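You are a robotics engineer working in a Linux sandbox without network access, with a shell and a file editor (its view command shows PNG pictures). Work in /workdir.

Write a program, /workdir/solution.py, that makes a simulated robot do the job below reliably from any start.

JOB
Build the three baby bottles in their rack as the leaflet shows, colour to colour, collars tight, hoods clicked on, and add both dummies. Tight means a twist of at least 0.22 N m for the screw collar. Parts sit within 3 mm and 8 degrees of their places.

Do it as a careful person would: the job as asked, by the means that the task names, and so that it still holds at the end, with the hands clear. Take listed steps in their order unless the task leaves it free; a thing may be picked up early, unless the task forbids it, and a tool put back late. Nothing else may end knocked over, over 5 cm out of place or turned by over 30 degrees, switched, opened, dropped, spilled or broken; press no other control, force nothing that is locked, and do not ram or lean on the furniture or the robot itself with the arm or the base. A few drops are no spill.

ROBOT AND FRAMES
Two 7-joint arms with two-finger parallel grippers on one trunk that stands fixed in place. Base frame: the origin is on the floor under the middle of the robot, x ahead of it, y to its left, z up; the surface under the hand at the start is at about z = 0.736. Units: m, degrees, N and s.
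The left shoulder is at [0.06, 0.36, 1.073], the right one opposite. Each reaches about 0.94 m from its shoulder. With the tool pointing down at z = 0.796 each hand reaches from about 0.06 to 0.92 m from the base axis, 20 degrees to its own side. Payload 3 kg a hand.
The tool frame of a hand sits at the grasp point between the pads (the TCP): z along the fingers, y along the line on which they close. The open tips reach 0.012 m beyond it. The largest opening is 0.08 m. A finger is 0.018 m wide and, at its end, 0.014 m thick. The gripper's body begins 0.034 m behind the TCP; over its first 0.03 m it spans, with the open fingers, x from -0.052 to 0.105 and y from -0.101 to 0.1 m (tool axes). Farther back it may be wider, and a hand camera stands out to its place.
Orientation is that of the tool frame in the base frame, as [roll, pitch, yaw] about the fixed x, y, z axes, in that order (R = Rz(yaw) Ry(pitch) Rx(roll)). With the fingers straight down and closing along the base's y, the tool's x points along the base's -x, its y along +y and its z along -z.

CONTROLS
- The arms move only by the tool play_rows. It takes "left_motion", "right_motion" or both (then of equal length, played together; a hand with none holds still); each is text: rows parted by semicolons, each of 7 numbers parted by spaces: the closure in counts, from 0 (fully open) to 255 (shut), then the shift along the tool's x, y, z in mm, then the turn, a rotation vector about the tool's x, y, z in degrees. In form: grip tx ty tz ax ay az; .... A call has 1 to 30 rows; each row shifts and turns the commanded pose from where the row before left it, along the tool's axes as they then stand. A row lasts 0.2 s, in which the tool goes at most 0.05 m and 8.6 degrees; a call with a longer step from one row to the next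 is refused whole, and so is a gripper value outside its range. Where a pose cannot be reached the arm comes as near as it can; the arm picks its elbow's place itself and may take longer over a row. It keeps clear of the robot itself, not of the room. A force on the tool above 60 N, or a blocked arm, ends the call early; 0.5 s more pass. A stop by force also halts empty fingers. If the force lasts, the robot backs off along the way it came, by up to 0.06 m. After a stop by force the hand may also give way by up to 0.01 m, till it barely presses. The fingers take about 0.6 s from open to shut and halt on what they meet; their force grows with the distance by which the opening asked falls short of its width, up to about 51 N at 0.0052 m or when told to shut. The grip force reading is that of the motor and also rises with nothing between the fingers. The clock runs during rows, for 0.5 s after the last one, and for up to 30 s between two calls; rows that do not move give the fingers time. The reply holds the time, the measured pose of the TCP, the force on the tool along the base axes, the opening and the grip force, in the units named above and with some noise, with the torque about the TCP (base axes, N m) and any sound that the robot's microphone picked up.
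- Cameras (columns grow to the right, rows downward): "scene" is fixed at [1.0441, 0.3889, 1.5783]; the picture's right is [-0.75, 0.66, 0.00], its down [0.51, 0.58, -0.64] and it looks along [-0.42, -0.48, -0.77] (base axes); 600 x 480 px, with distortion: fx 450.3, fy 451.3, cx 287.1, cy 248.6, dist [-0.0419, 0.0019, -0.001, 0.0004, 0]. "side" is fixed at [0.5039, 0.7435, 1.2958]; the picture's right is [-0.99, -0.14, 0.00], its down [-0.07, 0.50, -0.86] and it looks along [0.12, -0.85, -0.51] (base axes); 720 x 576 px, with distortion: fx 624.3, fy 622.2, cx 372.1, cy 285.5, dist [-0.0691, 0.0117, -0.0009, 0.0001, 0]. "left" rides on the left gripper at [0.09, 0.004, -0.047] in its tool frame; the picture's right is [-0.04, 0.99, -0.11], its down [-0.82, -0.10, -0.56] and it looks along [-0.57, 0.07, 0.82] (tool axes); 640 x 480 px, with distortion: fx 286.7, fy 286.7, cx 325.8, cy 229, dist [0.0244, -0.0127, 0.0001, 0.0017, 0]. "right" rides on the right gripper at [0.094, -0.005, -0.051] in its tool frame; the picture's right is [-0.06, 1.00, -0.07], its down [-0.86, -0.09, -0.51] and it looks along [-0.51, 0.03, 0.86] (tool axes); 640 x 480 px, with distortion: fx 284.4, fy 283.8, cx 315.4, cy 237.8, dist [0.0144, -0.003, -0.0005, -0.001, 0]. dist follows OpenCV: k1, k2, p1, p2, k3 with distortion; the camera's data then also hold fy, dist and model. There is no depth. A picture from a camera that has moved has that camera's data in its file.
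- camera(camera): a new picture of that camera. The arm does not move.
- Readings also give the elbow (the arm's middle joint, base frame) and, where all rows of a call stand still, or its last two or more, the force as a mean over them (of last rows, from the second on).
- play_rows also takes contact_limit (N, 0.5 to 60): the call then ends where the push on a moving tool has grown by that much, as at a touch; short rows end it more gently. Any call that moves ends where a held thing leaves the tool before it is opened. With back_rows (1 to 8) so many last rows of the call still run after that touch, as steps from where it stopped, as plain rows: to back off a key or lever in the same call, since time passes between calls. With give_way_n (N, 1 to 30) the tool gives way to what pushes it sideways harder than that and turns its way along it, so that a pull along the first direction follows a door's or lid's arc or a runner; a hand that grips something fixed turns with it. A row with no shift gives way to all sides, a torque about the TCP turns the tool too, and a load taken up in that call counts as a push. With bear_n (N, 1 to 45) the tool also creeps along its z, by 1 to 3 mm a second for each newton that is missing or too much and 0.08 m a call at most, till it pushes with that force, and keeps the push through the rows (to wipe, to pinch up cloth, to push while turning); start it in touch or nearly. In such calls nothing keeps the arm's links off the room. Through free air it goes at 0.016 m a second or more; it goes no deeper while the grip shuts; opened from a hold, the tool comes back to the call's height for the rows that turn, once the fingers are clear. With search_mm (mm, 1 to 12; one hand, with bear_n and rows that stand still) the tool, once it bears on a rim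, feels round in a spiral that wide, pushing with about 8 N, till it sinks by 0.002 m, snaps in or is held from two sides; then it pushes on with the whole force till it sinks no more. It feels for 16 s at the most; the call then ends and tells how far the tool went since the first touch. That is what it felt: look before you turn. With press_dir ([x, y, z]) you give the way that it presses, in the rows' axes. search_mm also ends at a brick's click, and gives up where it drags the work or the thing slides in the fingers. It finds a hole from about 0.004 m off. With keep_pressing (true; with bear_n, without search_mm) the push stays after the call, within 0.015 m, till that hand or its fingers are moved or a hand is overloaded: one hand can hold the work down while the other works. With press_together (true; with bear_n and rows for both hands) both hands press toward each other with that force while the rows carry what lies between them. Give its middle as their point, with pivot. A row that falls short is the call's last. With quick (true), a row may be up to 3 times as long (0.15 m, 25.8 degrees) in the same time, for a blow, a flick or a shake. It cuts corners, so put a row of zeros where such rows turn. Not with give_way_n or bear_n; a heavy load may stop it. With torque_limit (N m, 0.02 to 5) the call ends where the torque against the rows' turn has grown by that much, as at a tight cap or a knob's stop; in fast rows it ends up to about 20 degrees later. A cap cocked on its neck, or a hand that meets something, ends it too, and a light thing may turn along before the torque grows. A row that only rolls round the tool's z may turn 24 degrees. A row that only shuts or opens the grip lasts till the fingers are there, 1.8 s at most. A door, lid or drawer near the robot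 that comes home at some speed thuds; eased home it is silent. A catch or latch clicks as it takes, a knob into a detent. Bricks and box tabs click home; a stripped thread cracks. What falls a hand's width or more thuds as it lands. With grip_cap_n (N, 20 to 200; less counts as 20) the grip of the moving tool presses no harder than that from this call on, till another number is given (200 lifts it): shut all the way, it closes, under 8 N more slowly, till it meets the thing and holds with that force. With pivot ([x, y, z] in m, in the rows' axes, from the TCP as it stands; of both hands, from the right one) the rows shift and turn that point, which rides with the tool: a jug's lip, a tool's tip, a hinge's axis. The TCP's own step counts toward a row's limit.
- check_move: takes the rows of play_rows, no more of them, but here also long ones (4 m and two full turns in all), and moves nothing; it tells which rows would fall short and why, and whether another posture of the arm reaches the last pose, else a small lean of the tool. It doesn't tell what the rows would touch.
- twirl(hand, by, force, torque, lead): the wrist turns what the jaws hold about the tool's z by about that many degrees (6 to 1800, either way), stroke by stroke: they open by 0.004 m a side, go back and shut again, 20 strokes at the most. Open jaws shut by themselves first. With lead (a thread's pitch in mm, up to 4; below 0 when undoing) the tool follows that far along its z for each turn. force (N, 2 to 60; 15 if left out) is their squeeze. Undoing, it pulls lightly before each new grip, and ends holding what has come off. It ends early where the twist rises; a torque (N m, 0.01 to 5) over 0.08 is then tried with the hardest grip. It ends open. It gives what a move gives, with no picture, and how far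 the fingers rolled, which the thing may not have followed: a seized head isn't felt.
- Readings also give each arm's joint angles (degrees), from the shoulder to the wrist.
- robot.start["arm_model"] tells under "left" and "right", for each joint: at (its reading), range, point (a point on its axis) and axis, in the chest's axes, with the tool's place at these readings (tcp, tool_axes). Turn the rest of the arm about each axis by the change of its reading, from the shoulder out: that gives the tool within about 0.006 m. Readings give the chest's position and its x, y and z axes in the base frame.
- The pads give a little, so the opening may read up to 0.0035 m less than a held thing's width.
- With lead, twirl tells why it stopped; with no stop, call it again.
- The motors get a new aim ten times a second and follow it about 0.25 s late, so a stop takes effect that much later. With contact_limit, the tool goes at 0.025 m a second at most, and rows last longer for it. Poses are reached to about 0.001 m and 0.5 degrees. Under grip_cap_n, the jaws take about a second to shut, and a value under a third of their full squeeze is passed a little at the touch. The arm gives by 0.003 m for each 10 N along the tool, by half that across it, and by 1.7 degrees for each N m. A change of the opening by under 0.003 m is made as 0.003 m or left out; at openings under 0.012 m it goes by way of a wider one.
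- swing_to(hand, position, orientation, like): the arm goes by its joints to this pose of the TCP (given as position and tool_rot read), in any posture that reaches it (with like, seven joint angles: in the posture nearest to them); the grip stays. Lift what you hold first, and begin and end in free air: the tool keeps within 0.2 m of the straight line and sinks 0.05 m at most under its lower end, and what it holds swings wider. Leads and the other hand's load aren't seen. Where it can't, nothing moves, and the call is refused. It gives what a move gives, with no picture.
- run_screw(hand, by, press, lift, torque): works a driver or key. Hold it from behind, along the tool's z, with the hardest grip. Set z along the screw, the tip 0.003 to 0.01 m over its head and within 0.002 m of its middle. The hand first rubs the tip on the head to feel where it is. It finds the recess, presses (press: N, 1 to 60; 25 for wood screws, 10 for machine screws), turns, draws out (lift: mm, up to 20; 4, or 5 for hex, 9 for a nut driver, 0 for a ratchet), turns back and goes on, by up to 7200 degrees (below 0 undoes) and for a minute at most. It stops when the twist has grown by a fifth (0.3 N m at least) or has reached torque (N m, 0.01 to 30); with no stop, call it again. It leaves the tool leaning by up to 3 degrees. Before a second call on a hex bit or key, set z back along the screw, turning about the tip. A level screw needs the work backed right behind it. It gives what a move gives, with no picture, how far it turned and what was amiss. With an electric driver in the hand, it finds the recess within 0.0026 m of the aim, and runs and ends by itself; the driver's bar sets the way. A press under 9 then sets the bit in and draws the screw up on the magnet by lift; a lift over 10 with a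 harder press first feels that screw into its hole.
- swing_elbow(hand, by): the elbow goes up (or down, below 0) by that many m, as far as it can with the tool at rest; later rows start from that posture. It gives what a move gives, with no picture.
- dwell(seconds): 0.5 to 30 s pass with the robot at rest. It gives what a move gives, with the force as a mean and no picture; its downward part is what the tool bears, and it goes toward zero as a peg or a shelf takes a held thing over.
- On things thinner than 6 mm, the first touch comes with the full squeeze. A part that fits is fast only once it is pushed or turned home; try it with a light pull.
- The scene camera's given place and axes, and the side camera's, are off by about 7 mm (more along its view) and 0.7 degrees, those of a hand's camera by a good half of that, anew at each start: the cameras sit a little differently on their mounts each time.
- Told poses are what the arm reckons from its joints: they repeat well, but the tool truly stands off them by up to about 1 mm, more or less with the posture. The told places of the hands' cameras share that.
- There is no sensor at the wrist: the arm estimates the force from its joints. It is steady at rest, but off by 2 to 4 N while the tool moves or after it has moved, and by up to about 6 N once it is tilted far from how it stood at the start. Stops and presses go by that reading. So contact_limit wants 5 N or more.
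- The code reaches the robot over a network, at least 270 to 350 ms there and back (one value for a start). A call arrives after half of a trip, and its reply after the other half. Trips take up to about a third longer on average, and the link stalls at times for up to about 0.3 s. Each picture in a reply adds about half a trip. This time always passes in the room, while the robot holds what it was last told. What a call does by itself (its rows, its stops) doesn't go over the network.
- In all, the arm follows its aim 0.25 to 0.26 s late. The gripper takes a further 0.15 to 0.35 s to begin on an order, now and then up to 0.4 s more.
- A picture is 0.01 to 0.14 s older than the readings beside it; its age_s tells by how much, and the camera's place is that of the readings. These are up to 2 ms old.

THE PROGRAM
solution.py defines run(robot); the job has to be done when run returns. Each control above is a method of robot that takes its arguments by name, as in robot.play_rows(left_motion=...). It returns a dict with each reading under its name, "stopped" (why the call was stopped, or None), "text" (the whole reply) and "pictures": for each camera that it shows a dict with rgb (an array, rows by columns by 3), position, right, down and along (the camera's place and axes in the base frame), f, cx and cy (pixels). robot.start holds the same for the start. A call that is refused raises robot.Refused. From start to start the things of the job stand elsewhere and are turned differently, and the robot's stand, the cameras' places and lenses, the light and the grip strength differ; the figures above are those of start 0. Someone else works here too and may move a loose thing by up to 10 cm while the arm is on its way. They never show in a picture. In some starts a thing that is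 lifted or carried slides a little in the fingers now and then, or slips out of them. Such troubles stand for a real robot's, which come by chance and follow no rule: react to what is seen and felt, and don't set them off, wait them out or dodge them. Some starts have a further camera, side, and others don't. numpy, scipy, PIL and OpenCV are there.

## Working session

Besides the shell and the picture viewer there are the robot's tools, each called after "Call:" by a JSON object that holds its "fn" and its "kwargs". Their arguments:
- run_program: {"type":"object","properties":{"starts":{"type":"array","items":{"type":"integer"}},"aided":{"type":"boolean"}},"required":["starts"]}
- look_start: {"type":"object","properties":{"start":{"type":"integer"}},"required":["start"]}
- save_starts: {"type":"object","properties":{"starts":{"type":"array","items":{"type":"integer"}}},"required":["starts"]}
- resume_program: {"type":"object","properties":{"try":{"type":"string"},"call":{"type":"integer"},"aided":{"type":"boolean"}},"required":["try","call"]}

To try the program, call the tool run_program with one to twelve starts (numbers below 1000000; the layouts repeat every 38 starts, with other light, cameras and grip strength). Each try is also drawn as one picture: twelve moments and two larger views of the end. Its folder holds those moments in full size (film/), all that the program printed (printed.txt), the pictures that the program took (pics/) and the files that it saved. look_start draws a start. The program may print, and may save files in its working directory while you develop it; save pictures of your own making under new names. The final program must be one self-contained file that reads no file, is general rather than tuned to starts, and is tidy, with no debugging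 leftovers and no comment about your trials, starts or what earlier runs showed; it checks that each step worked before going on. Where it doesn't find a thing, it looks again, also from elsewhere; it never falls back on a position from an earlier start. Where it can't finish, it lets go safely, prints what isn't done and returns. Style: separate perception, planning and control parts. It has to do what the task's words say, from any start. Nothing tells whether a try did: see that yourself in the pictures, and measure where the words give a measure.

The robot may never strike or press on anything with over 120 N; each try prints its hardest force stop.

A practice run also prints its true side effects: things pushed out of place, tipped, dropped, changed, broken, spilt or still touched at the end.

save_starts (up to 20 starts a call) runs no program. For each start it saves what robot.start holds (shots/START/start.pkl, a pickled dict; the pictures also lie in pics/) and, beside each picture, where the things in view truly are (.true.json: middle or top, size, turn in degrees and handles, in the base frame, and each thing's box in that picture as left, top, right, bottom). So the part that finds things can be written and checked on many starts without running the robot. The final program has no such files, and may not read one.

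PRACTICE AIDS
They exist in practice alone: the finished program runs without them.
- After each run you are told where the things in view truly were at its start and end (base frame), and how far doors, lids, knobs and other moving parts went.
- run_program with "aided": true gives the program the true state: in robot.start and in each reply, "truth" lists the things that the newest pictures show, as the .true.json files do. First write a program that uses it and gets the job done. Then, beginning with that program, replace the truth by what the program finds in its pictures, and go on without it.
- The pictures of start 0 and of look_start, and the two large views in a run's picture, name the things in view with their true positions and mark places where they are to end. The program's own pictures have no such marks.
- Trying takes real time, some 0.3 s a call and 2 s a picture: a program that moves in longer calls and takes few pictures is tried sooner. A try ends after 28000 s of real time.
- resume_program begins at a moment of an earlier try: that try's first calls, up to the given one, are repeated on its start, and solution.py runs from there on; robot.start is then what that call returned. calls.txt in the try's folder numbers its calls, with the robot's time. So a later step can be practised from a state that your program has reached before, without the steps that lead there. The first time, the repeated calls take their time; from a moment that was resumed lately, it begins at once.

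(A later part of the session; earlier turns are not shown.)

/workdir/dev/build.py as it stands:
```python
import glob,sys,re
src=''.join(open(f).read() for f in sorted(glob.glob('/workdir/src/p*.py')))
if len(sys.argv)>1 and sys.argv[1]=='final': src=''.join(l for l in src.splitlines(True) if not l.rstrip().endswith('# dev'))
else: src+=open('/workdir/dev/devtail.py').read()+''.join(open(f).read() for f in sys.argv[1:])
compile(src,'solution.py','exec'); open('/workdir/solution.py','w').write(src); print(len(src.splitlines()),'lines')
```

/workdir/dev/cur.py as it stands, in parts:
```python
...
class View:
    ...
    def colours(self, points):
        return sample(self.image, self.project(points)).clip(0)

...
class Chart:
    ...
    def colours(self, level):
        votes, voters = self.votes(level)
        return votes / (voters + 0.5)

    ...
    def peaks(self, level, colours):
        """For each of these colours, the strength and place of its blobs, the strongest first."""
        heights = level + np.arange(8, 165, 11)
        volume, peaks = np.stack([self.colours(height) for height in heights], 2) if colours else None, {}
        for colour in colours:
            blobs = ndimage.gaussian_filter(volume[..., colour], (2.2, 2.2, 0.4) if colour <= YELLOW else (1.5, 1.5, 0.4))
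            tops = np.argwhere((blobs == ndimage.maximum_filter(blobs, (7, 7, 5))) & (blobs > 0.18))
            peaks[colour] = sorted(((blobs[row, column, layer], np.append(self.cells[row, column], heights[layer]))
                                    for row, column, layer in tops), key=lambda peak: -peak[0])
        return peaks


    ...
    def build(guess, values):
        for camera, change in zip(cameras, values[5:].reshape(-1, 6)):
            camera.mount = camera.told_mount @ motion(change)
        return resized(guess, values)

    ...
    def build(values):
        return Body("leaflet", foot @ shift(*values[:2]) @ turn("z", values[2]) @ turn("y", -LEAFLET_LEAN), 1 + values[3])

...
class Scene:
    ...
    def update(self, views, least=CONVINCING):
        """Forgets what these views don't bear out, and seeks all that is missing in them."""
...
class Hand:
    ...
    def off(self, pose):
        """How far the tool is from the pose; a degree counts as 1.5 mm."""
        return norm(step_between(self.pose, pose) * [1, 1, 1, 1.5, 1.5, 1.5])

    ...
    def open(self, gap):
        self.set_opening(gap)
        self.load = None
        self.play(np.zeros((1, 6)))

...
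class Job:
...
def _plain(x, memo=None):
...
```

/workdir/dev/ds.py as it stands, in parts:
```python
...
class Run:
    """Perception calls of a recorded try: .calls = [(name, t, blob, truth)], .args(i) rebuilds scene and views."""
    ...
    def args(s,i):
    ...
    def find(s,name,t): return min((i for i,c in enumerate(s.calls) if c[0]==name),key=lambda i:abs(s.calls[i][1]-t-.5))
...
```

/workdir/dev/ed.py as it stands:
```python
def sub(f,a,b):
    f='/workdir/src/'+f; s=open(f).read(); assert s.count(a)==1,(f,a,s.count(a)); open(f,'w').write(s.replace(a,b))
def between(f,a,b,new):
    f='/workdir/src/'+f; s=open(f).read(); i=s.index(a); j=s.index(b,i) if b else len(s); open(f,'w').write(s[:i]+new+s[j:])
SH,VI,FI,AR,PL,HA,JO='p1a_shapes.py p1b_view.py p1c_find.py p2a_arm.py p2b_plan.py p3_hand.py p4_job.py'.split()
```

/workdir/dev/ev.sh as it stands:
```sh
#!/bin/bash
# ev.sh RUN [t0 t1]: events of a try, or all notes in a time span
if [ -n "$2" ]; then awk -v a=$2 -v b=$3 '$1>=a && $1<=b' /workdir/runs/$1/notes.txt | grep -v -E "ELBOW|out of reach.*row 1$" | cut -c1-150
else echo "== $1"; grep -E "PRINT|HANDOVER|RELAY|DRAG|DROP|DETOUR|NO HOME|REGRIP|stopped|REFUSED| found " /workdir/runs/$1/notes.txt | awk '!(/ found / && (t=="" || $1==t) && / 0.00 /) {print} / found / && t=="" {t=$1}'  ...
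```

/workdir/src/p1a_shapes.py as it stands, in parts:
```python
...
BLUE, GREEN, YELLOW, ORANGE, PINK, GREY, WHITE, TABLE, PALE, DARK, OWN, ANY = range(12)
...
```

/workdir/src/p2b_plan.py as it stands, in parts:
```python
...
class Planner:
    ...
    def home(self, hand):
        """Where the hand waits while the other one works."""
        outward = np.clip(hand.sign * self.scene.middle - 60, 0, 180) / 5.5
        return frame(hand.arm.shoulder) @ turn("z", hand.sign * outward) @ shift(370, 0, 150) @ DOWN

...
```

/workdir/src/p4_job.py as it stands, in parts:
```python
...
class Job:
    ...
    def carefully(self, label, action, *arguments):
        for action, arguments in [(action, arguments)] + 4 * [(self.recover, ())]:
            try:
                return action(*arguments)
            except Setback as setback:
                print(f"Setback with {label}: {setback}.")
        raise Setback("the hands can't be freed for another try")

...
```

```bash
cd /workdir/dev; cat > e41.py <<'EOF'
from ed import *
sub(VI,'''        volume, peaks = np.stack([self.colours(height) for height in heights], 2) if colours else None, {}
        for colour in colours:
            blobs = ndimage.gaussian_filter(volume[..., colour], (2.2, 2.2, 0.4) if colour <= YELLOW else (1.5, 1.5, 0.4))
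''','''        layers, peaks = [np.float32(self.colours(height)) for height in heights if colours], {}
        for colour in colours:
            blobs = ndimage.gaussian_filter(np.dstack([layer[..., colour] for layer in layers]),
                                            (2.2, 2.2, 0.4) if colour <= YELLOW else (1.5, 1.5, 0.4))
''')
EOF
python3 e41.py; cat xp_head.py; cat devtail.py; tail -40 ../solution.py; sed -n 285,300p ../runs/029_start28/calls.txt | cut -c1-100
```

```text
import numpy as np
from scipy.spatial.transform import Rotation
class X:
    def __init__(s, robot, side, kind): s.robot, s.side, s.kind, s.r = robot, side, kind, robot.start; s.c = int(round(255 * (1 - s.gap / 80)))
    gap = property(lambda s: 1000 * s.r[s.side + '_finger_gap'])
    pos = property(lambda s: 1000 * np.array(s.r[s.side + '_position']))
    rot = property(lambda s: Rotation.from_euler('xyz', s.r[s.side + '_tool_rot'], degrees=True).as_matrix())
    def rows(s, R, **k):
        s.r = s.robot.play_rows(**{s.side + '_motion': '; '.join('%d ' % s.c + ' '.join('%.2f' % v for v in (list(r) + [0] * 6)[:6]) for r in R)}, **k)
    def up(s, z, n=3, **k): s.rows([np.array([0, 0, z / n]) @ s.rot] * n, **k)
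    def grip(s, gap, **k): s.c = int(round(255 * (1 - gap / 80))); s.rows([[0]], **k)
    def rel(s):
        T = s.robot.camera(camera=s.side)['truth']; t = min((t for t in T if s.kind in t['name']), key=lambda t: np.linalg.norm(1000 * np.array(t['centre']) - s.pos))
        return ((1000 * np.array(t['centre']) - s.pos) @ s.rot).round(1), t['tilt']
    def say(s, what): print(what, *s.rel(), 'gap %.1f' % s.gap, s.r[s.side + '_grasp_force'], s.r[s.side + '_force'], str(s.r['stopped'] or '')[:18])


# ---- dev only ----
import pickle as _pk, time as _time, traceback as _tb
_S = dict(t=0, truth=[], rec=[], quiet=False)
def _f(x):
    if isinstance(x, (float, np.floating)) or (isinstance(x, np.ndarray) and x.ndim == 0): return ('%.2f' if abs(x) < 10 else '%.1f') % x
    if isinstance(x, np.ndarray): return '[' + ' '.join('%.1f' % v for v in x.ravel()) + ']'
    return str(x)
_LINES = []
def note(*a):
    _LINES.append('%4d ' % _S['t'] + ' '.join(_f(x) for x in a))
    if _S.get('echo'): _print(_LINES[-1])
_print = print
def print(*a):
    note('PRINT', *a)
    if not str(a[0]).startswith('Setback'): _print(*a)
def true_off(body, axes):
    T = [t for t in _S['truth'] if body.kind == t['name'].split()[1] and norm(1000 * np.array(t['centre']) - body.centre) < 30]
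    return 'true%s t%d' % (_f((1000 * np.array(T[0]['centre']) - body.centre) @ axes[:3, :3]), T[0]['tilt']) if T else ''
def stack_truth(seat, hand):
    if not _S['truth']: return ''
    T = {t['name'].split()[1]: t for t in _S['truth'] if norm(1000 * np.array(t['centre'][:2]) - seat.centre[:2]) < 15}
    if 'collar' in T and 'bottle' in T: return 'b %d rel %d dz %d' % (T['bottle']['yaw'], (T['bottle']['yaw'] - T['collar']['yaw']) % 360, 1000 * (T['collar']['centre'][2] - T['bottle']['centre'][2]) + .5)
    return 'b %d' % T['bottle']['yaw'] if 'bottle' in T else ''
class _Rec:
    def __init__(s, robot): s.robot = robot; s.start = robot.start; s.Refused = robot.Refused
    def __getattr__(s, name):
        def call(**k):
            try: r = getattr(s.robot, name)(**k)
            except s.robot.Refused as e:
                note('REFUSED', name, e); _S['rec'].append((name, k, None)); raise
            _S['rec'].append((name, k, {**r, 'pictures': {c: {a: b for a, b in p.items() if a != 'rgb'} for c, p in (r.get('pictures') or {}).items()}}))
            _S['t'] = r.get('time_s', _S['t']); _S['truth'] = r.get('truth') or _S['truth']
            if name != 'camera':
                ex = [l for l in r['text'].split('\n') if not l.startswith(('left_', 'right_', 'time_s', 'chest', 'left joints', 'right joints', 'stops so far', 'stopped in'))]
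                if ex or (r['stopped'] and 'contact_limit' not in k): note('   >>', str(r['stopped'])[:100], ' | '.join(ex)[:200])
            return r
        return call
_S['sights'] = []; _S['cams'] = {}
_look = Hand.look
def _tagged(hand):
    v = _look(hand); v.key = (sum(c[0] == 'camera' for c in _S['rec']) - 1, hand.side, v.gap); _S['cams'][hand.side] = hand.camera; return v
Hand.look = _tagged
def _logged(name):
    f = getattr(Scene, name)
    def g(*a, **k):
        top = not _S.get('depth'); _S['depth'] = _S.get('depth', 0) + 1
        try:
            if top and _S['rec']: _S['sights'].append((name, _S['t'], _pk.dumps(_plain((a, k))), _S['truth']))
            return f(*a, **k)
        finally: _S['depth'] -= 1
    setattr(Scene, name, g)
def _plain(x, memo=None):
    memo = {} if memo is None else memo
    if isinstance(x, View): return {'@': 'View', 'key': x.key}
    if isinstance(x, (Scene, Body, Step)):
        if id(x) not in memo:
            memo[id(x)] = d = {'@': type(x).__name__}; d.update({k: _plain(v, memo) for k, v in vars(x).items()})
        return memo[id(x)]
    if isinstance(x, (list, tuple)): return type(x)(_plain(y, memo) for y in x)
    if isinstance(x, dict): return {k: _plain(v, memo) for k, v in x.items()}
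    return np.float32(x) if isinstance(x, np.ndarray) and x.size > 100 else x
for _n in ('find_rack', 'take_stock', 'update', 'track_rack', 'track', 'held', 'aim', 'sighting', 'offered', 'clings'): _logged(_n)
_run = run
def run(robot):
    t0, c0 = _time.time(), _time.process_time()
    try: _run(_Rec(robot))
    except Exception: print(_tb.format_exc()[-900:])
    _print('setbacks', sum('PRINT Setback' in l for l in _LINES), 'twists', *[l.split()[2] for l in _LINES if l[6:11] == 'twist'])
    note('real', _time.time() - t0, 'cpu', _time.process_time() - c0)
    if not _S.get('echo'):
        _pk.dump(({k: v for k, v in robot.start.items() if k != 'pictures'}, _S['rec']), open('rec.pkl', 'wb')); _pk.dump((_S['sights'], {k: vars(c) for k, c in _S['cams'].items()}), open('sights.pkl', 'wb')); open('notes.txt', 'w').write('\n'.join(_LINES) + '\n')
    pos = property(lambda s: 1000 * np.array(s.r[s.side + '_position']))
    rot = property(lambda s: Rotation.from_euler('xyz', s.r[s.side + '_tool_rot'], degrees=True).as_matrix())
    def rows(s, R, **k):
        s.r = s.robot.play_rows(**{s.side + '_motion': '; '.join('%d ' % s.c + ' '.join('%.2f' % v for v in (list(r) + [0] * 6)[:6]) for r in R)}, **k)
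    def up(s, z, n=3, **k): s.rows([np.array([0, 0, z / n]) @ s.rot] * n, **k)
    def grip(s, gap, **k): s.c = int(round(255 * (1 - gap / 80))); s.rows([[0]], **k)
    def rel(s):
        T = s.robot.camera(camera=s.side)['truth']; t = min((t for t in T if s.kind in t['name']), key=lambda t: np.linalg.norm(1000 * np.array(t['centre']) - s.pos))
        return ((1000 * np.array(t['centre']) - s.pos) @ s.rot).round(1), t['tilt']
    def say(s, what): print(what, *s.rel(), 'gap %.1f' % s.gap, s.r[s.side + '_grasp_force'], s.r[s.side + '_force'], str(s.r['stopped'] or '')[:18])
def run(robot):
    x = X(robot, 'left', 'teat'); g = x.gap; w = g - 16
    P, R = x.pos, x.rot
    def goto(d, n=3):
        for _ in range(n):
            e = (P - x.pos) @ x.rot + d
            if np.linalg.norm(e) > .45: x.rows([[*e, *Rotation.from_matrix(x.rot.T @ R).as_rotvec(degrees=True)]])
    def clings(): x.grip(g); return abs(x.rel()[0][1]) > 5
    def free():
        for n in range(1, 5):
            x.grip(w + 7); x.rows([[0, 0, 0, 0, a] for a in (5, 5, -5, -5, -5, -5, 5, 5)], contact_limit=15)
            if not clings(): return n
        return 9
    print('first', free())
    up = np.array([0, 0, 24]) @ R
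    for mode in (-2.5, 'cap22'):
        out = []
        for dx, dy in ((0, 0), (0, 1), (0, -1), (0, 2), (0, -2), (0, 3), (0, -3), (2, 0), (-2, 0), (3, 0), (-3, 0)):
            goto(np.array([0, 0, .5])); d = x.rel()[0] * [1, 1, 0]; x.rows([d])
            x.grip(0, grip_cap_n=22) if isinstance(mode, str) else x.grip(w + mode, grip_cap_n=22)
            x.up(24); x.rows([[0]] * 3); f = x.r[x.side + '_grasp_force'], x.gap
            t = x.rel()[0]; x.kind = 'vent'; v = x.rel()[0]; x.kind = 'teat'
            e = ((v - t) @ x.rot.T * [1, 1, 0] + x.pos - P) @ R
            goto(e + [dx, dy, 0]); x.up(-26, 9, contact_limit=7)
            if x.pos[2] - P[2] > 3: x.up(2, 1); x.up(P[2] - x.pos[2] - 2, 5, contact_limit=11)
            h = x.pos[2] - P[2]; r = x.rel()
            if h > 3: x.up(8); goto(e); x.up(-26, 9, contact_limit=11)
            out.append((dx, dy, int(h), r[1], round(f[0]), round(f[1]), free() if clings() else 0))
            if x.rel()[1] > 12: print(mode, out, 'lost'); return
        print(mode, out)
285 588.1 s play_rows
286 589.7 s play_rows
287 591.9 s play_rows
288 592.3 s camera
289 595.5 s play_rows
290 595.9 s camera
291 600.7 s play_rows
292 601.1 s camera
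293 614.1 s play_rows
294 614.6 s camera
295 616.6 s play_rows
296 618.6 s play_rows
297 621.6 s play_rows
298 626.2 s play_rows
299 628.1 s play_rows
300 631.0 s play_rows
```

```bash
cd /workdir/dev; export OMP_NUM_THREADS=1 OPENBLAS_NUM_THREADS=1; cat > mkres.py <<'EOF'
# mkres.py RUN call t nsteps: builds solution.py that goes on from the scene after that perception call (for resume_program)
from ds import *
import base64,zlib,os
R=Run(sys.argv[1]); i=R.find(sys.argv[2],float(sys.argv[3])); a,k=R.args(i); getattr(Scene,sys.argv[2])(*a,**k)
blob=base64.b64encode(zlib.compress(pickle.dumps((cur._plain(a[0]),{s:vars(c) for s,c in R.cams.items()}))))
open('x_res.py','w').write('''
import base64 as _b, zlib as _z
def _thaw(x, memo={}):
    if isinstance(x, dict) and '@' in x:
        if id(x) not in memo:
            c = globals()[x['@']]; memo[id(x)] = o = c.__new__(c); vars(o).update({k: _thaw(v) for k, v in x.items() if k != '@'})
        return memo[id(x)]
    if isinstance(x, (list, tuple)): return type(x)(_thaw(y) for y in x)
    return x
def _work(self):
    sc, C = _pk.loads(_z.decompress(_b.b64decode(%r)))
    self.scene = self.planner.scene = _thaw(sc)
    for h in self.hands: vars(h.camera).update(C[h.side]); h.parked = h.off(self.planner.home(h)) < 20
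    for step in [s for s in self.scene.steps if not s.done][:%s]:
        for _ in range(6):
            if not step.done: self.carefully(step.label, self.do, step)
Job.work = _work
'''%(blob,sys.argv[4]))
os.system('python3 build.py x_res.py')
EOF
python3 mkres.py 029_start28 update 600 1
```

```text
2160 lines
```

Call:
{"fn": "resume_program", "kwargs": {"try": "029_start28", "call": 292, "aided": true}}

```text
start 28: the program ran to its end; ended at 816 s after 98 calls; force stops 0; side effects: none; picture: runs/034_start28/film.png
truly, at the start (base frame, m): bottle rack middle [0.581, 0.265, 0.754], turned -84.0 degrees; baby bottle middle [0.707, 0.376, 0.79], turned 15.0 degrees; air vent middle [0.746, 0.285, 0.767], turned -146.0 degrees; bottle teat middle [0.543, 0.518, 0.755], turned 99.0 degrees; baby bottle middle [0.429, 0.206, 0.79], turned 2.0 degrees; air vent middle [0.882, 0.074, 0.767], turned 112.0 degrees; bottle teat middle [0.704, 0.619, 0.755], turned 55.0 degrees; baby bottle middle [0.395, 0.696, 0.79], turned 152.0 degrees; air vent middle [0.695, 0.256, 0.767], turned -177.0 degrees; bottle teat middle [0.467, 0.55, 0.755], turned 124.0 degrees; baby dummy middle [0.728, 0.187, 0.758], turned 171.0 degrees; baby dummy middle [0.547, -0.182, 0.758], turned -118.0 degrees; screw collar middle [0.544, -0.091, 0.749], turned -111.0 degrees; bottle hood middle [0.864, -0.203, 0.756], turned 10.0 degrees; screw collar middle [0.854, -0.087, 0.749], turned 75.0 degrees; bottle hood middle [0.478, 0.114, 0.756], turned -124.0 degrees
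truly, at the end (base frame, m): bottle rack middle [0.582, 0.264, 0.754], turned -84.0 degrees; baby bottle middle [0.594, 0.358, 0.797], turned 84.0 degrees; air vent middle [0.594, 0.358, 0.834], turned -76.0 degrees; bottle teat middle [0.604, 0.268, 0.872], turned 126.0 degrees; baby bottle middle [0.603, 0.267, 0.797], turned 100.0 degrees; air vent middle [0.613, 0.177, 0.834], turned -99.0 degrees; bottle teat middle [0.594, 0.358, 0.872], turned 115.0 degrees; baby bottle middle [0.613, 0.177, 0.797], turned 83.0 degrees; air vent middle [0.604, 0.267, 0.834], turned 22.0 degrees; bottle teat middle [0.613, 0.177, 0.872], turned 45.0 degrees; baby dummy middle [0.728, 0.187, 0.758], turned 171.0 degrees; baby dummy middle [0.547, -0.182, 0.758], turned -118.0 degrees; screw collar middle [0.594, 0.358, 0.85], turned -111.0 degrees; bottle hood middle [0.864, -0.203, 0.756], turned 10.0 degrees; screw collar middle [0.603, 0.267, 0.85], turned 67.0 degrees; bottle hood middle [0.478, 0.114, 0.756], turned -124.0 degrees
Not done: the collar at the yellow ring; the hood at the blue ring; the hood at the green ring; the hood at the yellow ring; dummy 1; dummy 2.
setbacks 0 twists 0.50
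```

```bash
cd /workdir/dev; ./ev.sh 034_start28; python3 build.py; (for i in $(seq 1 400); do echo $(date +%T) $(free -m | awk '/Mem/{print $3}') $(ps -e | wc -l); sleep 10; done > /tmp/mem.log 2>&1 &) 
```

```text
== 034_start28
   0 DRAG green collar right [917.8 -115.1 774.5] [-25.0 43.3 0.0] 45.0
 639 DRAG green collar right [892.5 -71.9 775.0] [-43.3 25.0 0.0] 45.0
 677 found green collar [852.7 -47.0 749.1] 0.00 0.67 stands true[0.3 -0.0 -0.1] t0
 816 PRINT Not done: the collar yellow; the hood at the blue ring; the hood at the green ring; the hood at the yellow ri
2143 lines
```

Call:
{"fn": "run_program", "kwargs": {"starts": [21,64,66,71,114,115,116,117,118,119,120,121], "aided": true}}

```text
start 21: the program ran to its end; ended at 1096 s after 569 calls; force stops 0; side effects: none; picture: runs/035_start21/film.png
truly, at the start (base frame, m): bottle rack middle [0.688, 0.07, 0.754], turned -68.0 degrees; baby bottle middle [0.773, 0.34, 0.788], turned 44.0 degrees; air vent middle [0.797, 0.071, 0.766], turned 25.0 degrees; bottle teat middle [0.453, 0.277, 0.755], turned 128.0 degrees; baby bottle middle [0.593, 0.267, 0.788], turned -81.0 degrees; air vent middle [0.526, -0.059, 0.766], turned 94.0 degrees; bottle teat middle [0.736, 0.509, 0.755], turned -53.0 degrees; baby bottle middle [0.554, 0.542, 0.788], turned -2.0 degrees; air vent middle [0.601, -0.067, 0.766], turned -111.0 degrees; bottle teat middle [0.539, 0.402, 0.755], turned -138.0 degrees; baby dummy middle [0.691, -0.31, 0.758], turned -29.0 degrees; baby dummy middle [0.613, -0.261, 0.758], turned 11.0 degrees; screw collar middle [0.628, -0.146, 0.749], turned 109.0 degrees; bottle hood middle [0.863, -0.048, 0.756], turned 140.0 degrees; screw collar middle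 [0.786, 0.15, 0.749], turned -32.0 degrees; bottle hood middle [0.541, 0.18, 0.756], turned -76.0 degrees
truly, at the end (base frame, m): bottle rack middle [0.69, 0.069, 0.754], turned -68.0 degrees; baby bottle middle [0.678, 0.157, 0.795], turned 122.0 degrees; air vent middle [0.742, -0.002, 0.831], turned -145.0 degrees; bottle teat middle [0.71, 0.077, 0.866], turned -119.0 degrees; baby bottle middle [0.71, 0.077, 0.795], turned 46.0 degrees; air vent middle [0.71, 0.077, 0.831], turned -119.0 degrees; bottle teat middle [0.678, 0.156, 0.866], turned 13.0 degrees; baby bottle middle [0.742, -0.003, 0.795], turned 42.0 degrees; air vent middle [0.678, 0.157, 0.831], turned 2.0 degrees; bottle teat middle [0.741, -0.002, 0.866], turned -152.0 degrees; baby dummy middle [0.645, 0.098, 0.767], turned -69.0 degrees; baby dummy middle [0.677, 0.018, 0.767], turned 82.0 degrees; screw collar middle [0.678, 0.157, 0.846], turned 31.0 degrees; bottle hood middle [0.678, 0.157, 0.87], turned -30.0 degrees; screw collar middle [0.71, 0.077, 0.846], turned 21.0 degrees; bottle hood middle [0.71, 0.077, 0.87], turned -106.0 degrees
All three bottles are built and both dummies are in.
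setbacks 0 twists 0.27 0.36 0.32 0.20 0.30

start 64: the program ran to its end; ended at 1096 s after 586 calls; force stops 0; side effects: none; picture: runs/035_start64/film.png
truly, at the start (base frame, m): bottle rack middle [0.643, -0.083, 0.763], turned -96.0 degrees; baby bottle middle [0.504, 0.164, 0.798], turned 40.0 degrees; air vent middle [0.649, 0.099, 0.776], turned -59.0 degrees; bottle teat middle [0.645, 0.383, 0.764], turned -25.0 degrees; baby bottle middle [0.528, -0.028, 0.798], turned 112.0 degrees; air vent middle [0.589, -0.256, 0.776], turned 28.0 degrees; bottle teat middle [0.709, 0.426, 0.764], turned -85.0 degrees; baby bottle middle [0.801, 0.174, 0.798], turned 6.0 degrees; air vent middle [0.761, -0.438, 0.776], turned 11.0 degrees; bottle teat middle [0.551, 0.276, 0.764], turned -178.0 degrees; baby dummy middle [0.495, -0.305, 0.767], turned -76.0 degrees; baby dummy middle [0.853, -0.288, 0.767], turned 129.0 degrees; screw collar middle [0.445, -0.418, 0.758], turned 104.0 degrees; bottle hood middle [0.557, -0.472, 0.765], turned -119.0 degrees; screw collar middle [0.507, -0.17, 0.758], turned -80.0 degrees; bottle hood middle [0.438, 0.082, 0.765], turned 10.0 degrees
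truly, at the end (base frame, m): bottle rack middle [0.645, -0.082, 0.763], turned -97.0 degrees; baby bottle middle [0.677, 0.004, 0.805], turned -162.0 degrees; air vent middle [0.677, 0.003, 0.842], turned 83.0 degrees; bottle teat middle [0.666, -0.084, 0.878], turned 101.0 degrees; baby bottle middle [0.666, -0.084, 0.805], turned -88.0 degrees; air vent middle [0.656, -0.172, 0.842], turned -178.0 degrees; baby bottle middle [0.656, -0.172, 0.805], turned 146.0 degrees; air vent middle [0.666, -0.084, 0.842], turned -158.0 degrees; bottle teat middle [0.677, 0.004, 0.878], turned -35.0 degrees; baby dummy middle [0.607, -0.122, 0.777], turned -5.0 degrees; baby dummy middle [0.618, -0.035, 0.777], turned 109.0 degrees; screw collar middle [0.677, 0.004, 0.857], turned 60.0 degrees; bottle hood middle [0.677, 0.004, 0.882], turned -49.0 degrees; screw collar middle [0.666, -0.084, 0.857], turned -152.0 degrees; bottle hood middle [0.666, -0.084, 0.882], turned -20.0 degrees; screw collar middle [0.656, -0.172, 0.857], turned -121.0 degrees
All three bottles are built and both dummies are in.
setbacks 0 twists 0.25 0.28 0.29 0.37 0.25 0.36

start 66: the program ran to its end; ended at 1079 s after 541 calls; force stops 0; side effects: none; picture: runs/035_start66/film.png
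truly, at the start (base frame, m): bottle rack middle [0.581, 0.265, 0.754], turned -84.0 degrees; baby bottle middle [0.707, 0.376, 0.79], turned 15.0 degrees; air vent middle [0.746, 0.285, 0.767], turned -146.0 degrees; bottle teat middle [0.543, 0.518, 0.755], turned 99.0 degrees; baby bottle middle [0.429, 0.206, 0.79], turned 2.0 degrees; air vent middle [0.882, 0.074, 0.767], turned 112.0 degrees; bottle teat middle [0.704, 0.619, 0.755], turned 55.0 degrees; baby bottle middle [0.395, 0.696, 0.79], turned 152.0 degrees; air vent middle [0.695, 0.256, 0.767], turned -177.0 degrees; bottle teat middle [0.467, 0.55, 0.755], turned 124.0 degrees; baby dummy middle [0.728, 0.187, 0.758], turned 171.0 degrees; baby dummy middle [0.547, -0.182, 0.758], turned -118.0 degrees; screw collar middle [0.544, -0.091, 0.749], turned -111.0 degrees; bottle hood middle [0.864, -0.203, 0.756], turned 10.0 degrees; screw collar middle [0.854, -0.087, 0.749], turned 75.0 degrees; bottle hood middle [0.478, 0.114, 0.756], turned -124.0 degrees
truly, at the end (base frame, m): bottle rack middle [0.582, 0.264, 0.754], turned -84.0 degrees; baby bottle middle [0.594, 0.356, 0.797], turned 93.0 degrees; air vent middle [0.594, 0.356, 0.834], turned -83.0 degrees; bottle teat middle [0.603, 0.266, 0.872], turned 118.0 degrees; baby bottle middle [0.604, 0.266, 0.797], turned 94.0 degrees; air vent middle [0.614, 0.177, 0.834], turned -11.0 degrees; baby bottle middle [0.614, 0.176, 0.797], turned 177.0 degrees; air vent middle [0.604, 0.266, 0.834], turned 13.0 degrees; bottle teat middle [0.614, 0.177, 0.872], turned 126.0 degrees; baby dummy middle [0.555, 0.215, 0.768], turned -60.0 degrees; baby dummy middle [0.544, 0.306, 0.768], turned 52.0 degrees; screw collar middle [0.594,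 0.356, 0.85], turned -112.0 degrees; bottle hood middle [0.594, 0.356, 0.876], turned 99.0 degrees; screw collar middle [0.604, 0.266, 0.85], turned 77.0 degrees; bottle hood middle [0.604, 0.266, 0.876], turned -164.0 degrees; screw collar middle [0.614, 0.176, 0.85], turned -105.0 degrees
All three bottles are built and both dummies are in.
setbacks 0 twists 0.44 0.35 0.32

start 71: the program ran to its end; ended at 327 s after 144 calls; force stops 0; side effects: none; picture: runs/035_start71/film.png
truly, at the start (base frame, m): bottle rack middle [0.504, 0.043, 0.752], turned 12.0 degrees; baby bottle middle [0.464, 0.306, 0.787], turned 122.0 degrees; air vent middle [0.44, -0.325, 0.764], turned 178.0 degrees; bottle teat middle [0.796, 0.445, 0.753], turned 129.0 degrees; baby bottle middle [0.766, 0.341, 0.787], turned 66.0 degrees; air vent middle [0.716, -0.05, 0.764], turned -105.0 degrees; bottle teat middle [0.453, 0.375, 0.753], turned -134.0 degrees; baby bottle middle [0.718, 0.202, 0.787], turned 16.0 degrees; air vent middle [0.74, -0.231, 0.764], turned -110.0 degrees; bottle teat middle [0.551, 0.428, 0.753], turned -103.0 degrees; baby dummy middle [0.575, -0.313, 0.755], turned 73.0 degrees; baby dummy middle [0.481, -0.129, 0.755], turned -92.0 degrees; screw collar middle [0.492, -0.233, 0.746], turned 4.0 degrees; bottle hood middle [0.381, -0.267, 0.754], turned -94.0 degrees; screw collar middle [0.687, -0.439, 0.746], turned -133.0 degrees; bottle hood middle [0.509, 0.156, 0.754], turned -99.0 degrees
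truly, at the end (base frame, m): bottle rack middle [0.504, 0.043, 0.752], turned 12.0 degrees; baby bottle middle [0.465, 0.306, 0.787], turned 118.0 degrees; air vent middle [0.44, -0.325, 0.764], turned 178.0 degrees; bottle teat middle [0.796, 0.445, 0.753], turned 129.0 degrees; baby bottle middle [0.766, 0.341, 0.787], turned 66.0 degrees; air vent middle [0.716, -0.05, 0.764], turned -105.0 degrees; bottle teat middle [0.453, 0.375, 0.753], turned -134.0 degrees; baby bottle middle [0.718, 0.202, 0.787], turned 16.0 degrees; air vent middle [0.74, -0.231, 0.764], turned -110.0 degrees; bottle teat middle [0.551, 0.428, 0.753], turned -103.0 degrees; baby dummy middle [0.575, -0.313, 0.755], turned 73.0 degrees; baby dummy middle [0.481, -0.129, 0.755], turned -92.0 degrees; screw collar middle [0.492, -0.233, 0.746], turned 4.0 degrees; bottle hood middle [0.381, -0.267, 0.754], turned -94.0 degrees; screw collar middle [0.687, -0.439, 0.746], turned -133.0 degrees; bottle hood middle [0.509, 0.156, 0.754], turned -99.0 degrees
Giving up: the hands can't be freed for another try.
Not done: the bottle at the blue ring; the bottle at the green ring; the bottle at the yellow ring; the vent at the blue ring; the vent at the green ring; the vent at the yellow ring; the teat at the blue ring; the teat at the green ring; the teat at the yellow ring; the collar at the blue ring; the collar at the green ring; the collar at the yellow ring; the hood at the blue ring; the hood at the green ring; the hood at the yellow ring; dummy 1; dummy 2.
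setbacks 6 twists

start 114: the program ran to its end; ended at 1107 s after 543 calls; force stops 0; side effects: none; picture: runs/035_start114/film.png
truly, at the start (base frame, m): bottle rack middle [0.717, -0.033, 0.754], turned -124.0 degrees; baby bottle middle [0.643, 0.313, 0.788], turned -97.0 degrees; air vent middle [0.76, -0.448, 0.766], turned -80.0 degrees; bottle teat middle [0.808, 0.25, 0.754], turned -89.0 degrees; baby bottle middle [0.844, 0.171, 0.788], turned -22.0 degrees; air vent middle [0.47, -0.152, 0.766], turned 136.0 degrees; bottle teat middle [0.6, 0.147, 0.754], turned -129.0 degrees; baby bottle middle [0.53, 0.232, 0.788], turned -140.0 degrees; air vent middle [0.493, -0.406, 0.766], turned -17.0 degrees; bottle teat middle [0.466, -0.031, 0.754], turned 137.0 degrees; baby dummy middle [0.827, -0.481, 0.757], turned -109.0 degrees; baby dummy middle [0.638, -0.545, 0.757], turned 145.0 degrees; screw collar middle [0.551, -0.016, 0.748], turned -108.0 degrees; bottle hood middle [0.442, -0.29, 0.756], turned -34.0 degrees; screw collar middle [0.503, -0.333, 0.748], turned -106.0 degrees; bottle hood middle [0.466, 0.036, 0.756], turned 176.0 degrees
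truly, at the end (base frame, m): bottle rack middle [0.718, -0.033, 0.754], turned -124.0 degrees; baby bottle middle [0.786, 0.029, 0.795], turned -21.0 degrees; baby bottle middle [0.736, -0.044, 0.795], turned 29.0 degrees; air vent middle [0.786, 0.029, 0.833], turned -112.0 degrees; bottle teat middle [0.736, -0.045, 0.87], turned -38.0 degrees; baby bottle middle [0.686, -0.119, 0.795], turned -71.0 degrees; air vent middle [0.685, -0.119, 0.833], turned 133.0 degrees; bottle teat middle [0.685, -0.119, 0.87], turned 114.0 degrees; baby dummy middle [0.716, 0.022, 0.767], turned -159.0 degrees; baby dummy middle [0.666, -0.052, 0.767], turned 46.0 degrees; screw collar middle [0.786, 0.029, 0.848], turned -64.0 degrees; bottle hood middle [0.786, 0.029, 0.874], turned 10.0 degrees; screw collar middle [0.736, -0.044, 0.848], turned -137.0 degrees; bottle hood middle [0.736, -0.044, 0.874], turned -44.0 degrees; screw collar middle [0.686, -0.119, 0.848], turned 164.0 degrees; bottle hood middle [0.686, -0.119, 0.874], turned 145.0 degrees
All three bottles are built and both dummies are in.
setbacks 1 twists 0.44 0.40 0.45

start 115: the program ran to its end; ended at 1049 s after 539 calls; force stops 0; side effects: none; picture: runs/035_start115/film.png
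truly, at the start (base frame, m): bottle rack middle [0.543, 0.139, 0.767], turned -89.0 degrees; baby bottle middle [0.57, 0.574, 0.802], turned -175.0 degrees; air vent middle [0.513, -0.042, 0.78], turned -136.0 degrees; bottle teat middle [0.591, 0.448, 0.768], turned 180.0 degrees; baby bottle middle [0.519, 0.387, 0.802], turned -171.0 degrees; air vent middle [0.512, -0.242, 0.78], turned 34.0 degrees; bottle teat middle [0.367, 0.388, 0.768], turned -162.0 degrees; baby bottle middle [0.67, 0.513, 0.802], turned -7.0 degrees; air vent middle [0.772, -0.308, 0.78], turned -13.0 degrees; bottle teat middle [0.571, 0.319, 0.768], turned -142.0 degrees; baby dummy middle [0.421, -0.29, 0.771], turned 90.0 degrees; baby dummy middle [0.544, -0.16, 0.771], turned -102.0 degrees; screw collar middle [0.407, 0.13, 0.762], turned 133.0 degrees; bottle hood middle [0.554, -0.385, 0.769], turned 169.0 degrees; screw collar middle [0.46, -0.167, 0.762], turned -110.0 degrees; bottle hood middle [0.434, 0.253, 0.769], turned -48.0 degrees
truly, at the end (base frame, m): bottle rack middle [0.544, 0.139, 0.767], turned -89.0 degrees; baby bottle middle [0.564, 0.229, 0.809], turned -142.0 degrees; air vent middle [0.566, 0.14, 0.845], turned -40.0 degrees; bottle teat middle [0.565, 0.229, 0.882], turned -145.0 degrees; baby bottle middle [0.566, 0.139, 0.809], turned -118.0 degrees; air vent middle [0.565, 0.228, 0.845], turned 128.0 degrees; bottle teat middle [0.566, 0.052, 0.882], turned -166.0 degrees; baby bottle middle [0.567, 0.051, 0.809], turned 24.0 degrees; air vent middle [0.566, 0.051, 0.845], turned 96.0 degrees; bottle teat middle [0.567, 0.14, 0.882], turned 20.0 degrees; baby dummy middle [0.513, 0.094, 0.781], turned -99.0 degrees; baby dummy middle [0.511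, 0.182, 0.781], turned 148.0 degrees; screw collar middle [0.564, 0.229, 0.861], turned 97.0 degrees; bottle hood middle [0.564, 0.229, 0.886], turned 60.0 degrees; screw collar middle [0.566, 0.139, 0.861], turned -166.0 degrees; bottle hood middle [0.566, 0.139, 0.886], turned -8.0 degrees
All three bottles are built and both dummies are in.
setbacks 0 twists 0.36 0.43 0.37

start 116: the program ran to its end; ended at 1200 s after 606 calls; force stops 0; side effects: none; picture: runs/035_start116/film.png
truly, at the start (base frame, m): bottle rack middle [0.603, -0.128, 0.756], turned -100.0 degrees; baby bottle middle [0.483, -0.018, 0.793], turned 78.0 degrees; air vent middle [0.334, -0.348, 0.769], turned 56.0 degrees; bottle teat middle [0.471, 0.144, 0.756], turned 140.0 degrees; baby bottle middle [0.47, -0.13, 0.793], turned -26.0 degrees; air vent middle [0.647, -0.313, 0.777], turned 88.0 degrees; bottle teat middle [0.658, 0.063, 0.756], turned -72.0 degrees; baby bottle middle [0.831, 0.14, 0.793], turned -84.0 degrees; air vent middle [0.458, -0.25, 0.769], turned 152.0 degrees; bottle teat middle [0.688, 0.322, 0.756], turned 71.0 degrees; baby dummy middle [0.522, -0.332, 0.759], turned 29.0 degrees; baby dummy middle [0.497, -0.64, 0.759], turned -165.0 degrees; screw collar middle [0.718, -0.174, 0.75], turned -86.0 degrees; bottle hood middle [0.389, -0.251, 0.758], turned 178.0 degrees; screw collar middle [0.525, -0.489, 0.75], turned 110.0 degrees; bottle hood middle [0.446, -0.469, 0.758], turned 151.0 degrees
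truly, at the end (base frame, m): bottle rack middle [0.606, -0.128, 0.756], turned -101.0 degrees; baby bottle middle [0.646, -0.039, 0.8], turned 106.0 degrees; air vent middle [0.611, -0.226, 0.84], turned 102.0 degrees; bottle teat middle [0.647, -0.039, 0.879], turned 143.0 degrees; baby bottle middle [0.628, -0.132, 0.8], turned 53.0 degrees; air vent middle [0.628, -0.133, 0.84], turned 138.0 degrees; baby bottle middle [0.611, -0.226, 0.8], turned -90.0 degrees; air vent middle [0.647, -0.039, 0.84], turned -146.0 degrees; bottle teat middle [0.611, -0.226, 0.879], turned 120.0 degrees; baby dummy middle [0.562, -0.168, 0.77], turned 110.0 degrees; baby dummy middle [0.58, -0.075, 0.77], turned 45.0 degrees; screw collar middle [0.646, -0.039, 0.856], turned -160.0 degrees; bottle hood middle [0.646, -0.039, 0.883], turned -152.0 degrees; screw collar middle [0.628, -0.132, 0.856], turned 125.0 degrees; bottle hood middle [0.628, -0.132, 0.883], turned -149.0 degrees; screw collar middle [0.611, -0.226, 0.856], turned 58.0 degrees
All three bottles are built and both dummies are in.
setbacks 0 twists 0.26 0.34 0.30 0.24 0.31

start 117: the program ran to its end; ended at 1435 s after 716 calls; force stops 0; side effects: none; picture: runs/035_start117/film.png
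truly, at the start (base frame, m): bottle rack middle [0.702, 0.053, 0.757], turned -103.0 degrees; baby bottle middle [0.928, 0.253, 0.791], turned 110.0 degrees; air vent middle [0.573, 0.064, 0.769], turned -150.0 degrees; bottle teat middle [0.562, 0.223, 0.758], turned -151.0 degrees; baby bottle middle [0.65, 0.361, 0.791], turned -136.0 degrees; air vent middle [0.47, -0.225, 0.769], turned 78.0 degrees; bottle teat middle [0.75, 0.205, 0.758], turned 58.0 degrees; baby bottle middle [0.851, 0.136, 0.791], turned 112.0 degrees; air vent middle [0.693, -0.516, 0.769], turned -157.0 degrees; bottle teat middle [0.57, -0.341, 0.758], turned -46.0 degrees; baby dummy middle [0.682, -0.186, 0.76], turned -124.0 degrees; baby dummy middle [0.807, -0.113, 0.76], turned -91.0 degrees; screw collar middle [0.523, -0.018, 0.752], turned -110.0 degrees; bottle hood middle [0.617, -0.467, 0.759], turned 86.0 degrees; screw collar middle [0.59, -0.253, 0.752], turned -111.0 degrees; bottle hood middle [0.842, 0.07, 0.759], turned 20.0 degrees
truly, at the end (base frame, m): bottle rack middle [0.708, 0.052, 0.757], turned -104.0 degrees; baby bottle middle [0.749, 0.131, 0.798], turned 30.0 degrees; air vent middle [0.729, 0.047, 0.834], turned -31.0 degrees; bottle teat middle [0.75, 0.131, 0.869], turned 54.0 degrees; baby bottle middle [0.729, 0.047, 0.798], turned -40.0 degrees; air vent middle [0.75, 0.131, 0.834], turned -68.0 degrees; bottle teat middle [0.707, -0.037, 0.869], turned -50.0 degrees; baby bottle middle [0.708, -0.037, 0.798], turned 4.0 degrees; air vent middle [0.707, -0.037, 0.834], turned 42.0 degrees; bottle teat middle [0.729, 0.048, 0.869], turned 162.0 degrees; baby dummy middle [0.688, 0.101, 0.77], turned 136.0 degrees; baby dummy middle [0.667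, 0.018, 0.77], turned -101.0 degrees; screw collar middle [0.749, 0.131, 0.849], turned -115.0 degrees; bottle hood middle [0.749, 0.131, 0.873], turned -39.0 degrees; screw collar middle [0.729, 0.047, 0.849], turned 145.0 degrees; bottle hood middle [0.729, 0.047, 0.873], turned 100.0 degrees
All three bottles are built and both dummies are in.
setbacks 4 twists 0.23 0.25 0.38 0.29 0.42 0.39

start 118: the program ran to its end; ended at 1162 s after 578 calls; force stops 0; side effects: none; picture: runs/035_start118/film.png
truly, at the start (base frame, m): bottle rack middle [0.664, 0.033, 0.755], turned -85.0 degrees; baby bottle middle [0.621, 0.406, 0.791], turned -125.0 degrees; air vent middle [0.935, -0.282, 0.768], turned -165.0 degrees; bottle teat middle [0.715, 0.464, 0.756], turned 102.0 degrees; baby bottle middle [0.705, 0.258, 0.791], turned 92.0 degrees; air vent middle [0.642, -0.345, 0.768], turned 107.0 degrees; bottle teat middle [0.554, 0.228, 0.756], turned 122.0 degrees; baby bottle middle [0.795, 0.221, 0.791], turned 146.0 degrees; air vent middle [0.699, -0.165, 0.768], turned 55.0 degrees; bottle teat middle [0.707, 0.534, 0.756], turned 32.0 degrees; baby dummy middle [0.859, -0.349, 0.756], turned 62.0 degrees; baby dummy middle [0.732, -0.452, 0.759], turned -157.0 degrees; screw collar middle [0.799, -0.031, 0.75], turned -165.0 degrees; bottle hood middle [0.457, -0.108, 0.757], turned -105.0 degrees; screw collar middle [0.582, -0.438, 0.75], turned 149.0 degrees; bottle hood middle [0.516, 0.078, 0.757], turned -50.0 degrees
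truly, at the end (base frame, m): bottle rack middle [0.665, 0.033, 0.755], turned -85.0 degrees; baby bottle middle [0.679, 0.125, 0.798], turned -11.0 degrees; air vent middle [0.693, -0.057, 0.836], turned 112.0 degrees; bottle teat middle [0.693, -0.056, 0.874], turned -134.0 degrees; baby bottle middle [0.687, 0.035, 0.798], turned -146.0 degrees; air vent middle [0.68, 0.125, 0.836], turned -71.0 degrees; baby bottle middle [0.694, -0.056, 0.798], turned -85.0 degrees; air vent middle [0.686, 0.035, 0.836], turned -135.0 degrees; baby dummy middle [0.636, -0.016, 0.769], turned 5.0 degrees; baby dummy middle [0.628, 0.075, 0.769], turned -167.0 degrees; screw collar middle [0.679, 0.125, 0.852], turned 45.0 degrees; bottle hood middle [0.679, 0.125, 0.878], turned -85.0 degrees; screw collar middle [0.687, 0.035, 0.852], turned 131.0 degrees; bottle hood middle [0.687, 0.035, 0.878], turned -30.0 degrees; screw collar middle [0.694, -0.056, 0.852], turned 26.0 degrees; bottle hood middle [0.694, -0.056, 0.878], turned 102.0 degrees
All three bottles are built and both dummies are in.
setbacks 0 twists 0.37 0.32 0.30

start 119: the program ran to its end; ended at 1204 s after 615 calls; force stops 0; side effects: none; picture: runs/035_start119/film.png
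truly, at the start (base frame, m): bottle rack middle [0.592, 0.127, 0.756], turned -173.0 degrees; baby bottle middle [0.64, 0.313, 0.789], turned -166.0 degrees; air vent middle [0.703, -0.434, 0.768], turned -155.0 degrees; bottle teat middle [0.407, 0.224, 0.757], turned -97.0 degrees; baby bottle middle [0.477, 0.3, 0.789], turned 156.0 degrees; air vent middle [0.446, -0.066, 0.768], turned -104.0 degrees; bottle teat middle [0.331, 0.282, 0.757], turned 3.0 degrees; baby bottle middle [0.506, 0.464, 0.789], turned -34.0 degrees; air vent middle [0.629, -0.059, 0.768], turned -148.0 degrees; bottle teat middle [0.537, 0.373, 0.757], turned -141.0 degrees; baby dummy middle [0.649, 0.008, 0.759], turned -166.0 degrees; baby dummy middle [0.81, -0.215, 0.759], turned 18.0 degrees; screw collar middle [0.914, -0.202, 0.751], turned 76.0 degrees; bottle hood middle [0.513, -0.226, 0.758], turned 149.0 degrees; screw collar middle [0.623, -0.275, 0.751], turned -149.0 degrees; bottle hood middle [0.751, 0.019, 0.758], turned -130.0 degrees
truly, at the end (base frame, m): bottle rack middle [0.592, 0.128, 0.756], turned -173.0 degrees; baby bottle middle [0.679, 0.119, 0.795], turned -92.0 degrees; air vent middle [0.512, 0.098, 0.83], turned 30.0 degrees; bottle teat middle [0.679, 0.119, 0.865], turned -23.0 degrees; baby bottle middle [0.595, 0.108, 0.795], turned -75.0 degrees; air vent middle [0.595, 0.108, 0.83], turned 64.0 degrees; bottle teat middle [0.512, 0.098, 0.865], turned 115.0 degrees; baby bottle middle [0.512, 0.098, 0.795], turned 58.0 degrees; air vent middle [0.679, 0.119, 0.83], turned -43.0 degrees; baby dummy middle [0.63, 0.163, 0.769], turned -27.0 degrees; baby dummy middle [0.547, 0.153, 0.769], turned 148.0 degrees; screw collar middle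 [0.679, 0.119, 0.845], turned 96.0 degrees; bottle hood middle [0.679, 0.119, 0.869], turned 179.0 degrees; screw collar middle [0.595, 0.108, 0.845], turned -122.0 degrees; bottle hood middle [0.595, 0.108, 0.869], turned -160.0 degrees; screw collar middle [0.512, 0.098, 0.845], turned 160.0 degrees
All three bottles are built and both dummies are in.
setbacks 2 twists 0.29 0.40 0.31 0.45

start 120: the program ran to its end; ended at 2107 s after 830 calls; force stops 0; side effects: none; picture: runs/035_start120/film.png
truly, at the start (base frame, m): bottle rack middle [0.624, -0.103, 0.756], turned 87.0 degrees; baby bottle middle [0.758, 0.077, 0.789], turned 61.0 degrees; air vent middle [0.795, -0.24, 0.768], turned -25.0 degrees; bottle teat middle [0.715, -0.621, 0.756], turned 156.0 degrees; baby bottle middle [0.76, -0.08, 0.789], turned 159.0 degrees; air vent middle [0.648, -0.45, 0.772], turned -108.0 degrees; bottle teat middle [0.473, -0.274, 0.756], turned -152.0 degrees; baby bottle middle [0.931, 0.14, 0.789], turned 9.0 degrees; air vent middle [0.765, -0.383, 0.768], turned -136.0 degrees; bottle teat middle [0.663, 0.087, 0.756], turned -32.0 degrees; baby dummy middle [0.466, -0.21, 0.759], turned 94.0 degrees; baby dummy middle [0.603, -0.332, 0.759], turned 75.0 degrees; screw collar middle [0.786, 0.19, 0.751], turned -158.0 degrees; bottle hood middle [0.457, -0.373, 0.758], turned 172.0 degrees; screw collar middle [0.57, -0.44, 0.751], turned -78.0 degrees; bottle hood middle [0.378, -0.555, 0.758], turned 85.0 degrees
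truly, at the end (base frame, m): bottle rack middle [0.626, -0.102, 0.756], turned 86.0 degrees; baby bottle middle [0.6, -0.185, 0.796], turned -169.0 degrees; air vent middle [0.795, -0.24, 0.768], turned -25.0 degrees; bottle teat middle [0.6, -0.185, 0.866], turned -135.0 degrees; baby bottle middle [0.606, -0.099, 0.796], turned -53.0 degrees; air vent middle [0.607, -0.1, 0.831], turned 79.0 degrees; bottle teat middle [0.473, -0.274, 0.756], turned -152.0 degrees; baby bottle middle [0.931, 0.14, 0.789], turned 9.0 degrees; air vent middle [0.6, -0.185, 0.831], turned 24.0 degrees; bottle teat middle [0.607, -0.099, 0.866], turned 67.0 degrees; baby dummy middle [0.655, -0.147, 0.769], turned 115.0 degrees; baby dummy middle [0.66, -0.061, 0.769], turned 15.0 degrees; screw collar middle [0.6, -0.185, 0.846], turned 77.0 degrees; bottle hood middle [0.6, -0.185, 0.87], turned -158.0 degrees; screw collar middle [0.606, -0.099, 0.846], turned -146.0 degrees; bottle hood middle [0.606, -0.099, 0.87], turned 175.0 degrees
Not done: the bottle at the yellow ring; the vent at the yellow ring; the teat at the yellow ring; the collar at the yellow ring; the hood at the yellow ring.
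setbacks 12 twists 0.25 0.27 0.30 0.30

start 121: the program ran to its end; ended at 1066 s after 583 calls; force stops 0; side effects: none; picture: runs/035_start121/film.png
truly, at the start (base frame, m): bottle rack middle [0.606, 0.068, 0.752], turned -92.0 degrees; baby bottle middle [0.432, 0.257, 0.788], turned 122.0 degrees; air vent middle [0.781, 0.014, 0.765], turned 116.0 degrees; bottle teat middle [0.525, 0.245, 0.753], turned -24.0 degrees; baby bottle middle [0.734, 0.229, 0.788], turned 38.0 degrees; air vent middle [0.54, -0.304, 0.765], turned -175.0 degrees; bottle teat middle [0.548, 0.41, 0.753], turned -84.0 degrees; baby bottle middle [0.822, 0.349, 0.788], turned 178.0 degrees; air vent middle [0.829, -0.29, 0.765], turned -46.0 degrees; bottle teat middle [0.462, 0.159, 0.753], turned 115.0 degrees; baby dummy middle [0.484, -0.092, 0.756], turned 173.0 degrees; baby dummy middle [0.789, -0.075, 0.756], turned -99.0 degrees; screw collar middle [0.452, 0.008, 0.747], turned -156.0 degrees; bottle hood middle [0.483, -0.232, 0.754], turned -53.0 degrees; screw collar middle [0.575, -0.408, 0.747], turned -103.0 degrees; bottle hood middle [0.615, -0.244, 0.754], turned 151.0 degrees
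truly, at the end (base frame, m): bottle rack middle [0.607, 0.067, 0.752], turned -92.0 degrees; baby bottle middle [0.632, 0.158, 0.795], turned 155.0 degrees; air vent middle [0.632, 0.157, 0.834], turned 167.0 degrees; bottle teat middle [0.632, 0.157, 0.872], turned 9.0 degrees; baby bottle middle [0.63, 0.067, 0.795], turned 51.0 degrees; air vent middle [0.626, -0.024, 0.834], turned -116.0 degrees; bottle teat middle [0.626, -0.024, 0.872], turned -99.0 degrees; baby bottle middle [0.626, -0.025, 0.795], turned -176.0 degrees; air vent middle [0.63, 0.067, 0.834], turned 16.0 degrees; bottle teat middle [0.63, 0.067, 0.872], turned 116.0 degrees; baby dummy middle [0.572, 0.023, 0.766], turned -7.0 degrees; baby dummy middle [0.576, 0.114, 0.766], turned -129.0 degrees; screw collar middle [0.632, 0.158, 0.85], turned 117.0 degrees; bottle hood middle [0.632, 0.158, 0.876], turned -44.0 degrees; screw collar middle [0.63, 0.067, 0.85], turned -169.0 degrees; bottle hood middle [0.63, 0.067, 0.876], turned 161.0 degrees
All three bottles are built and both dummies are in.
setbacks 0 twists 0.29 0.30 0.30 0.37 0.24 0.30
```

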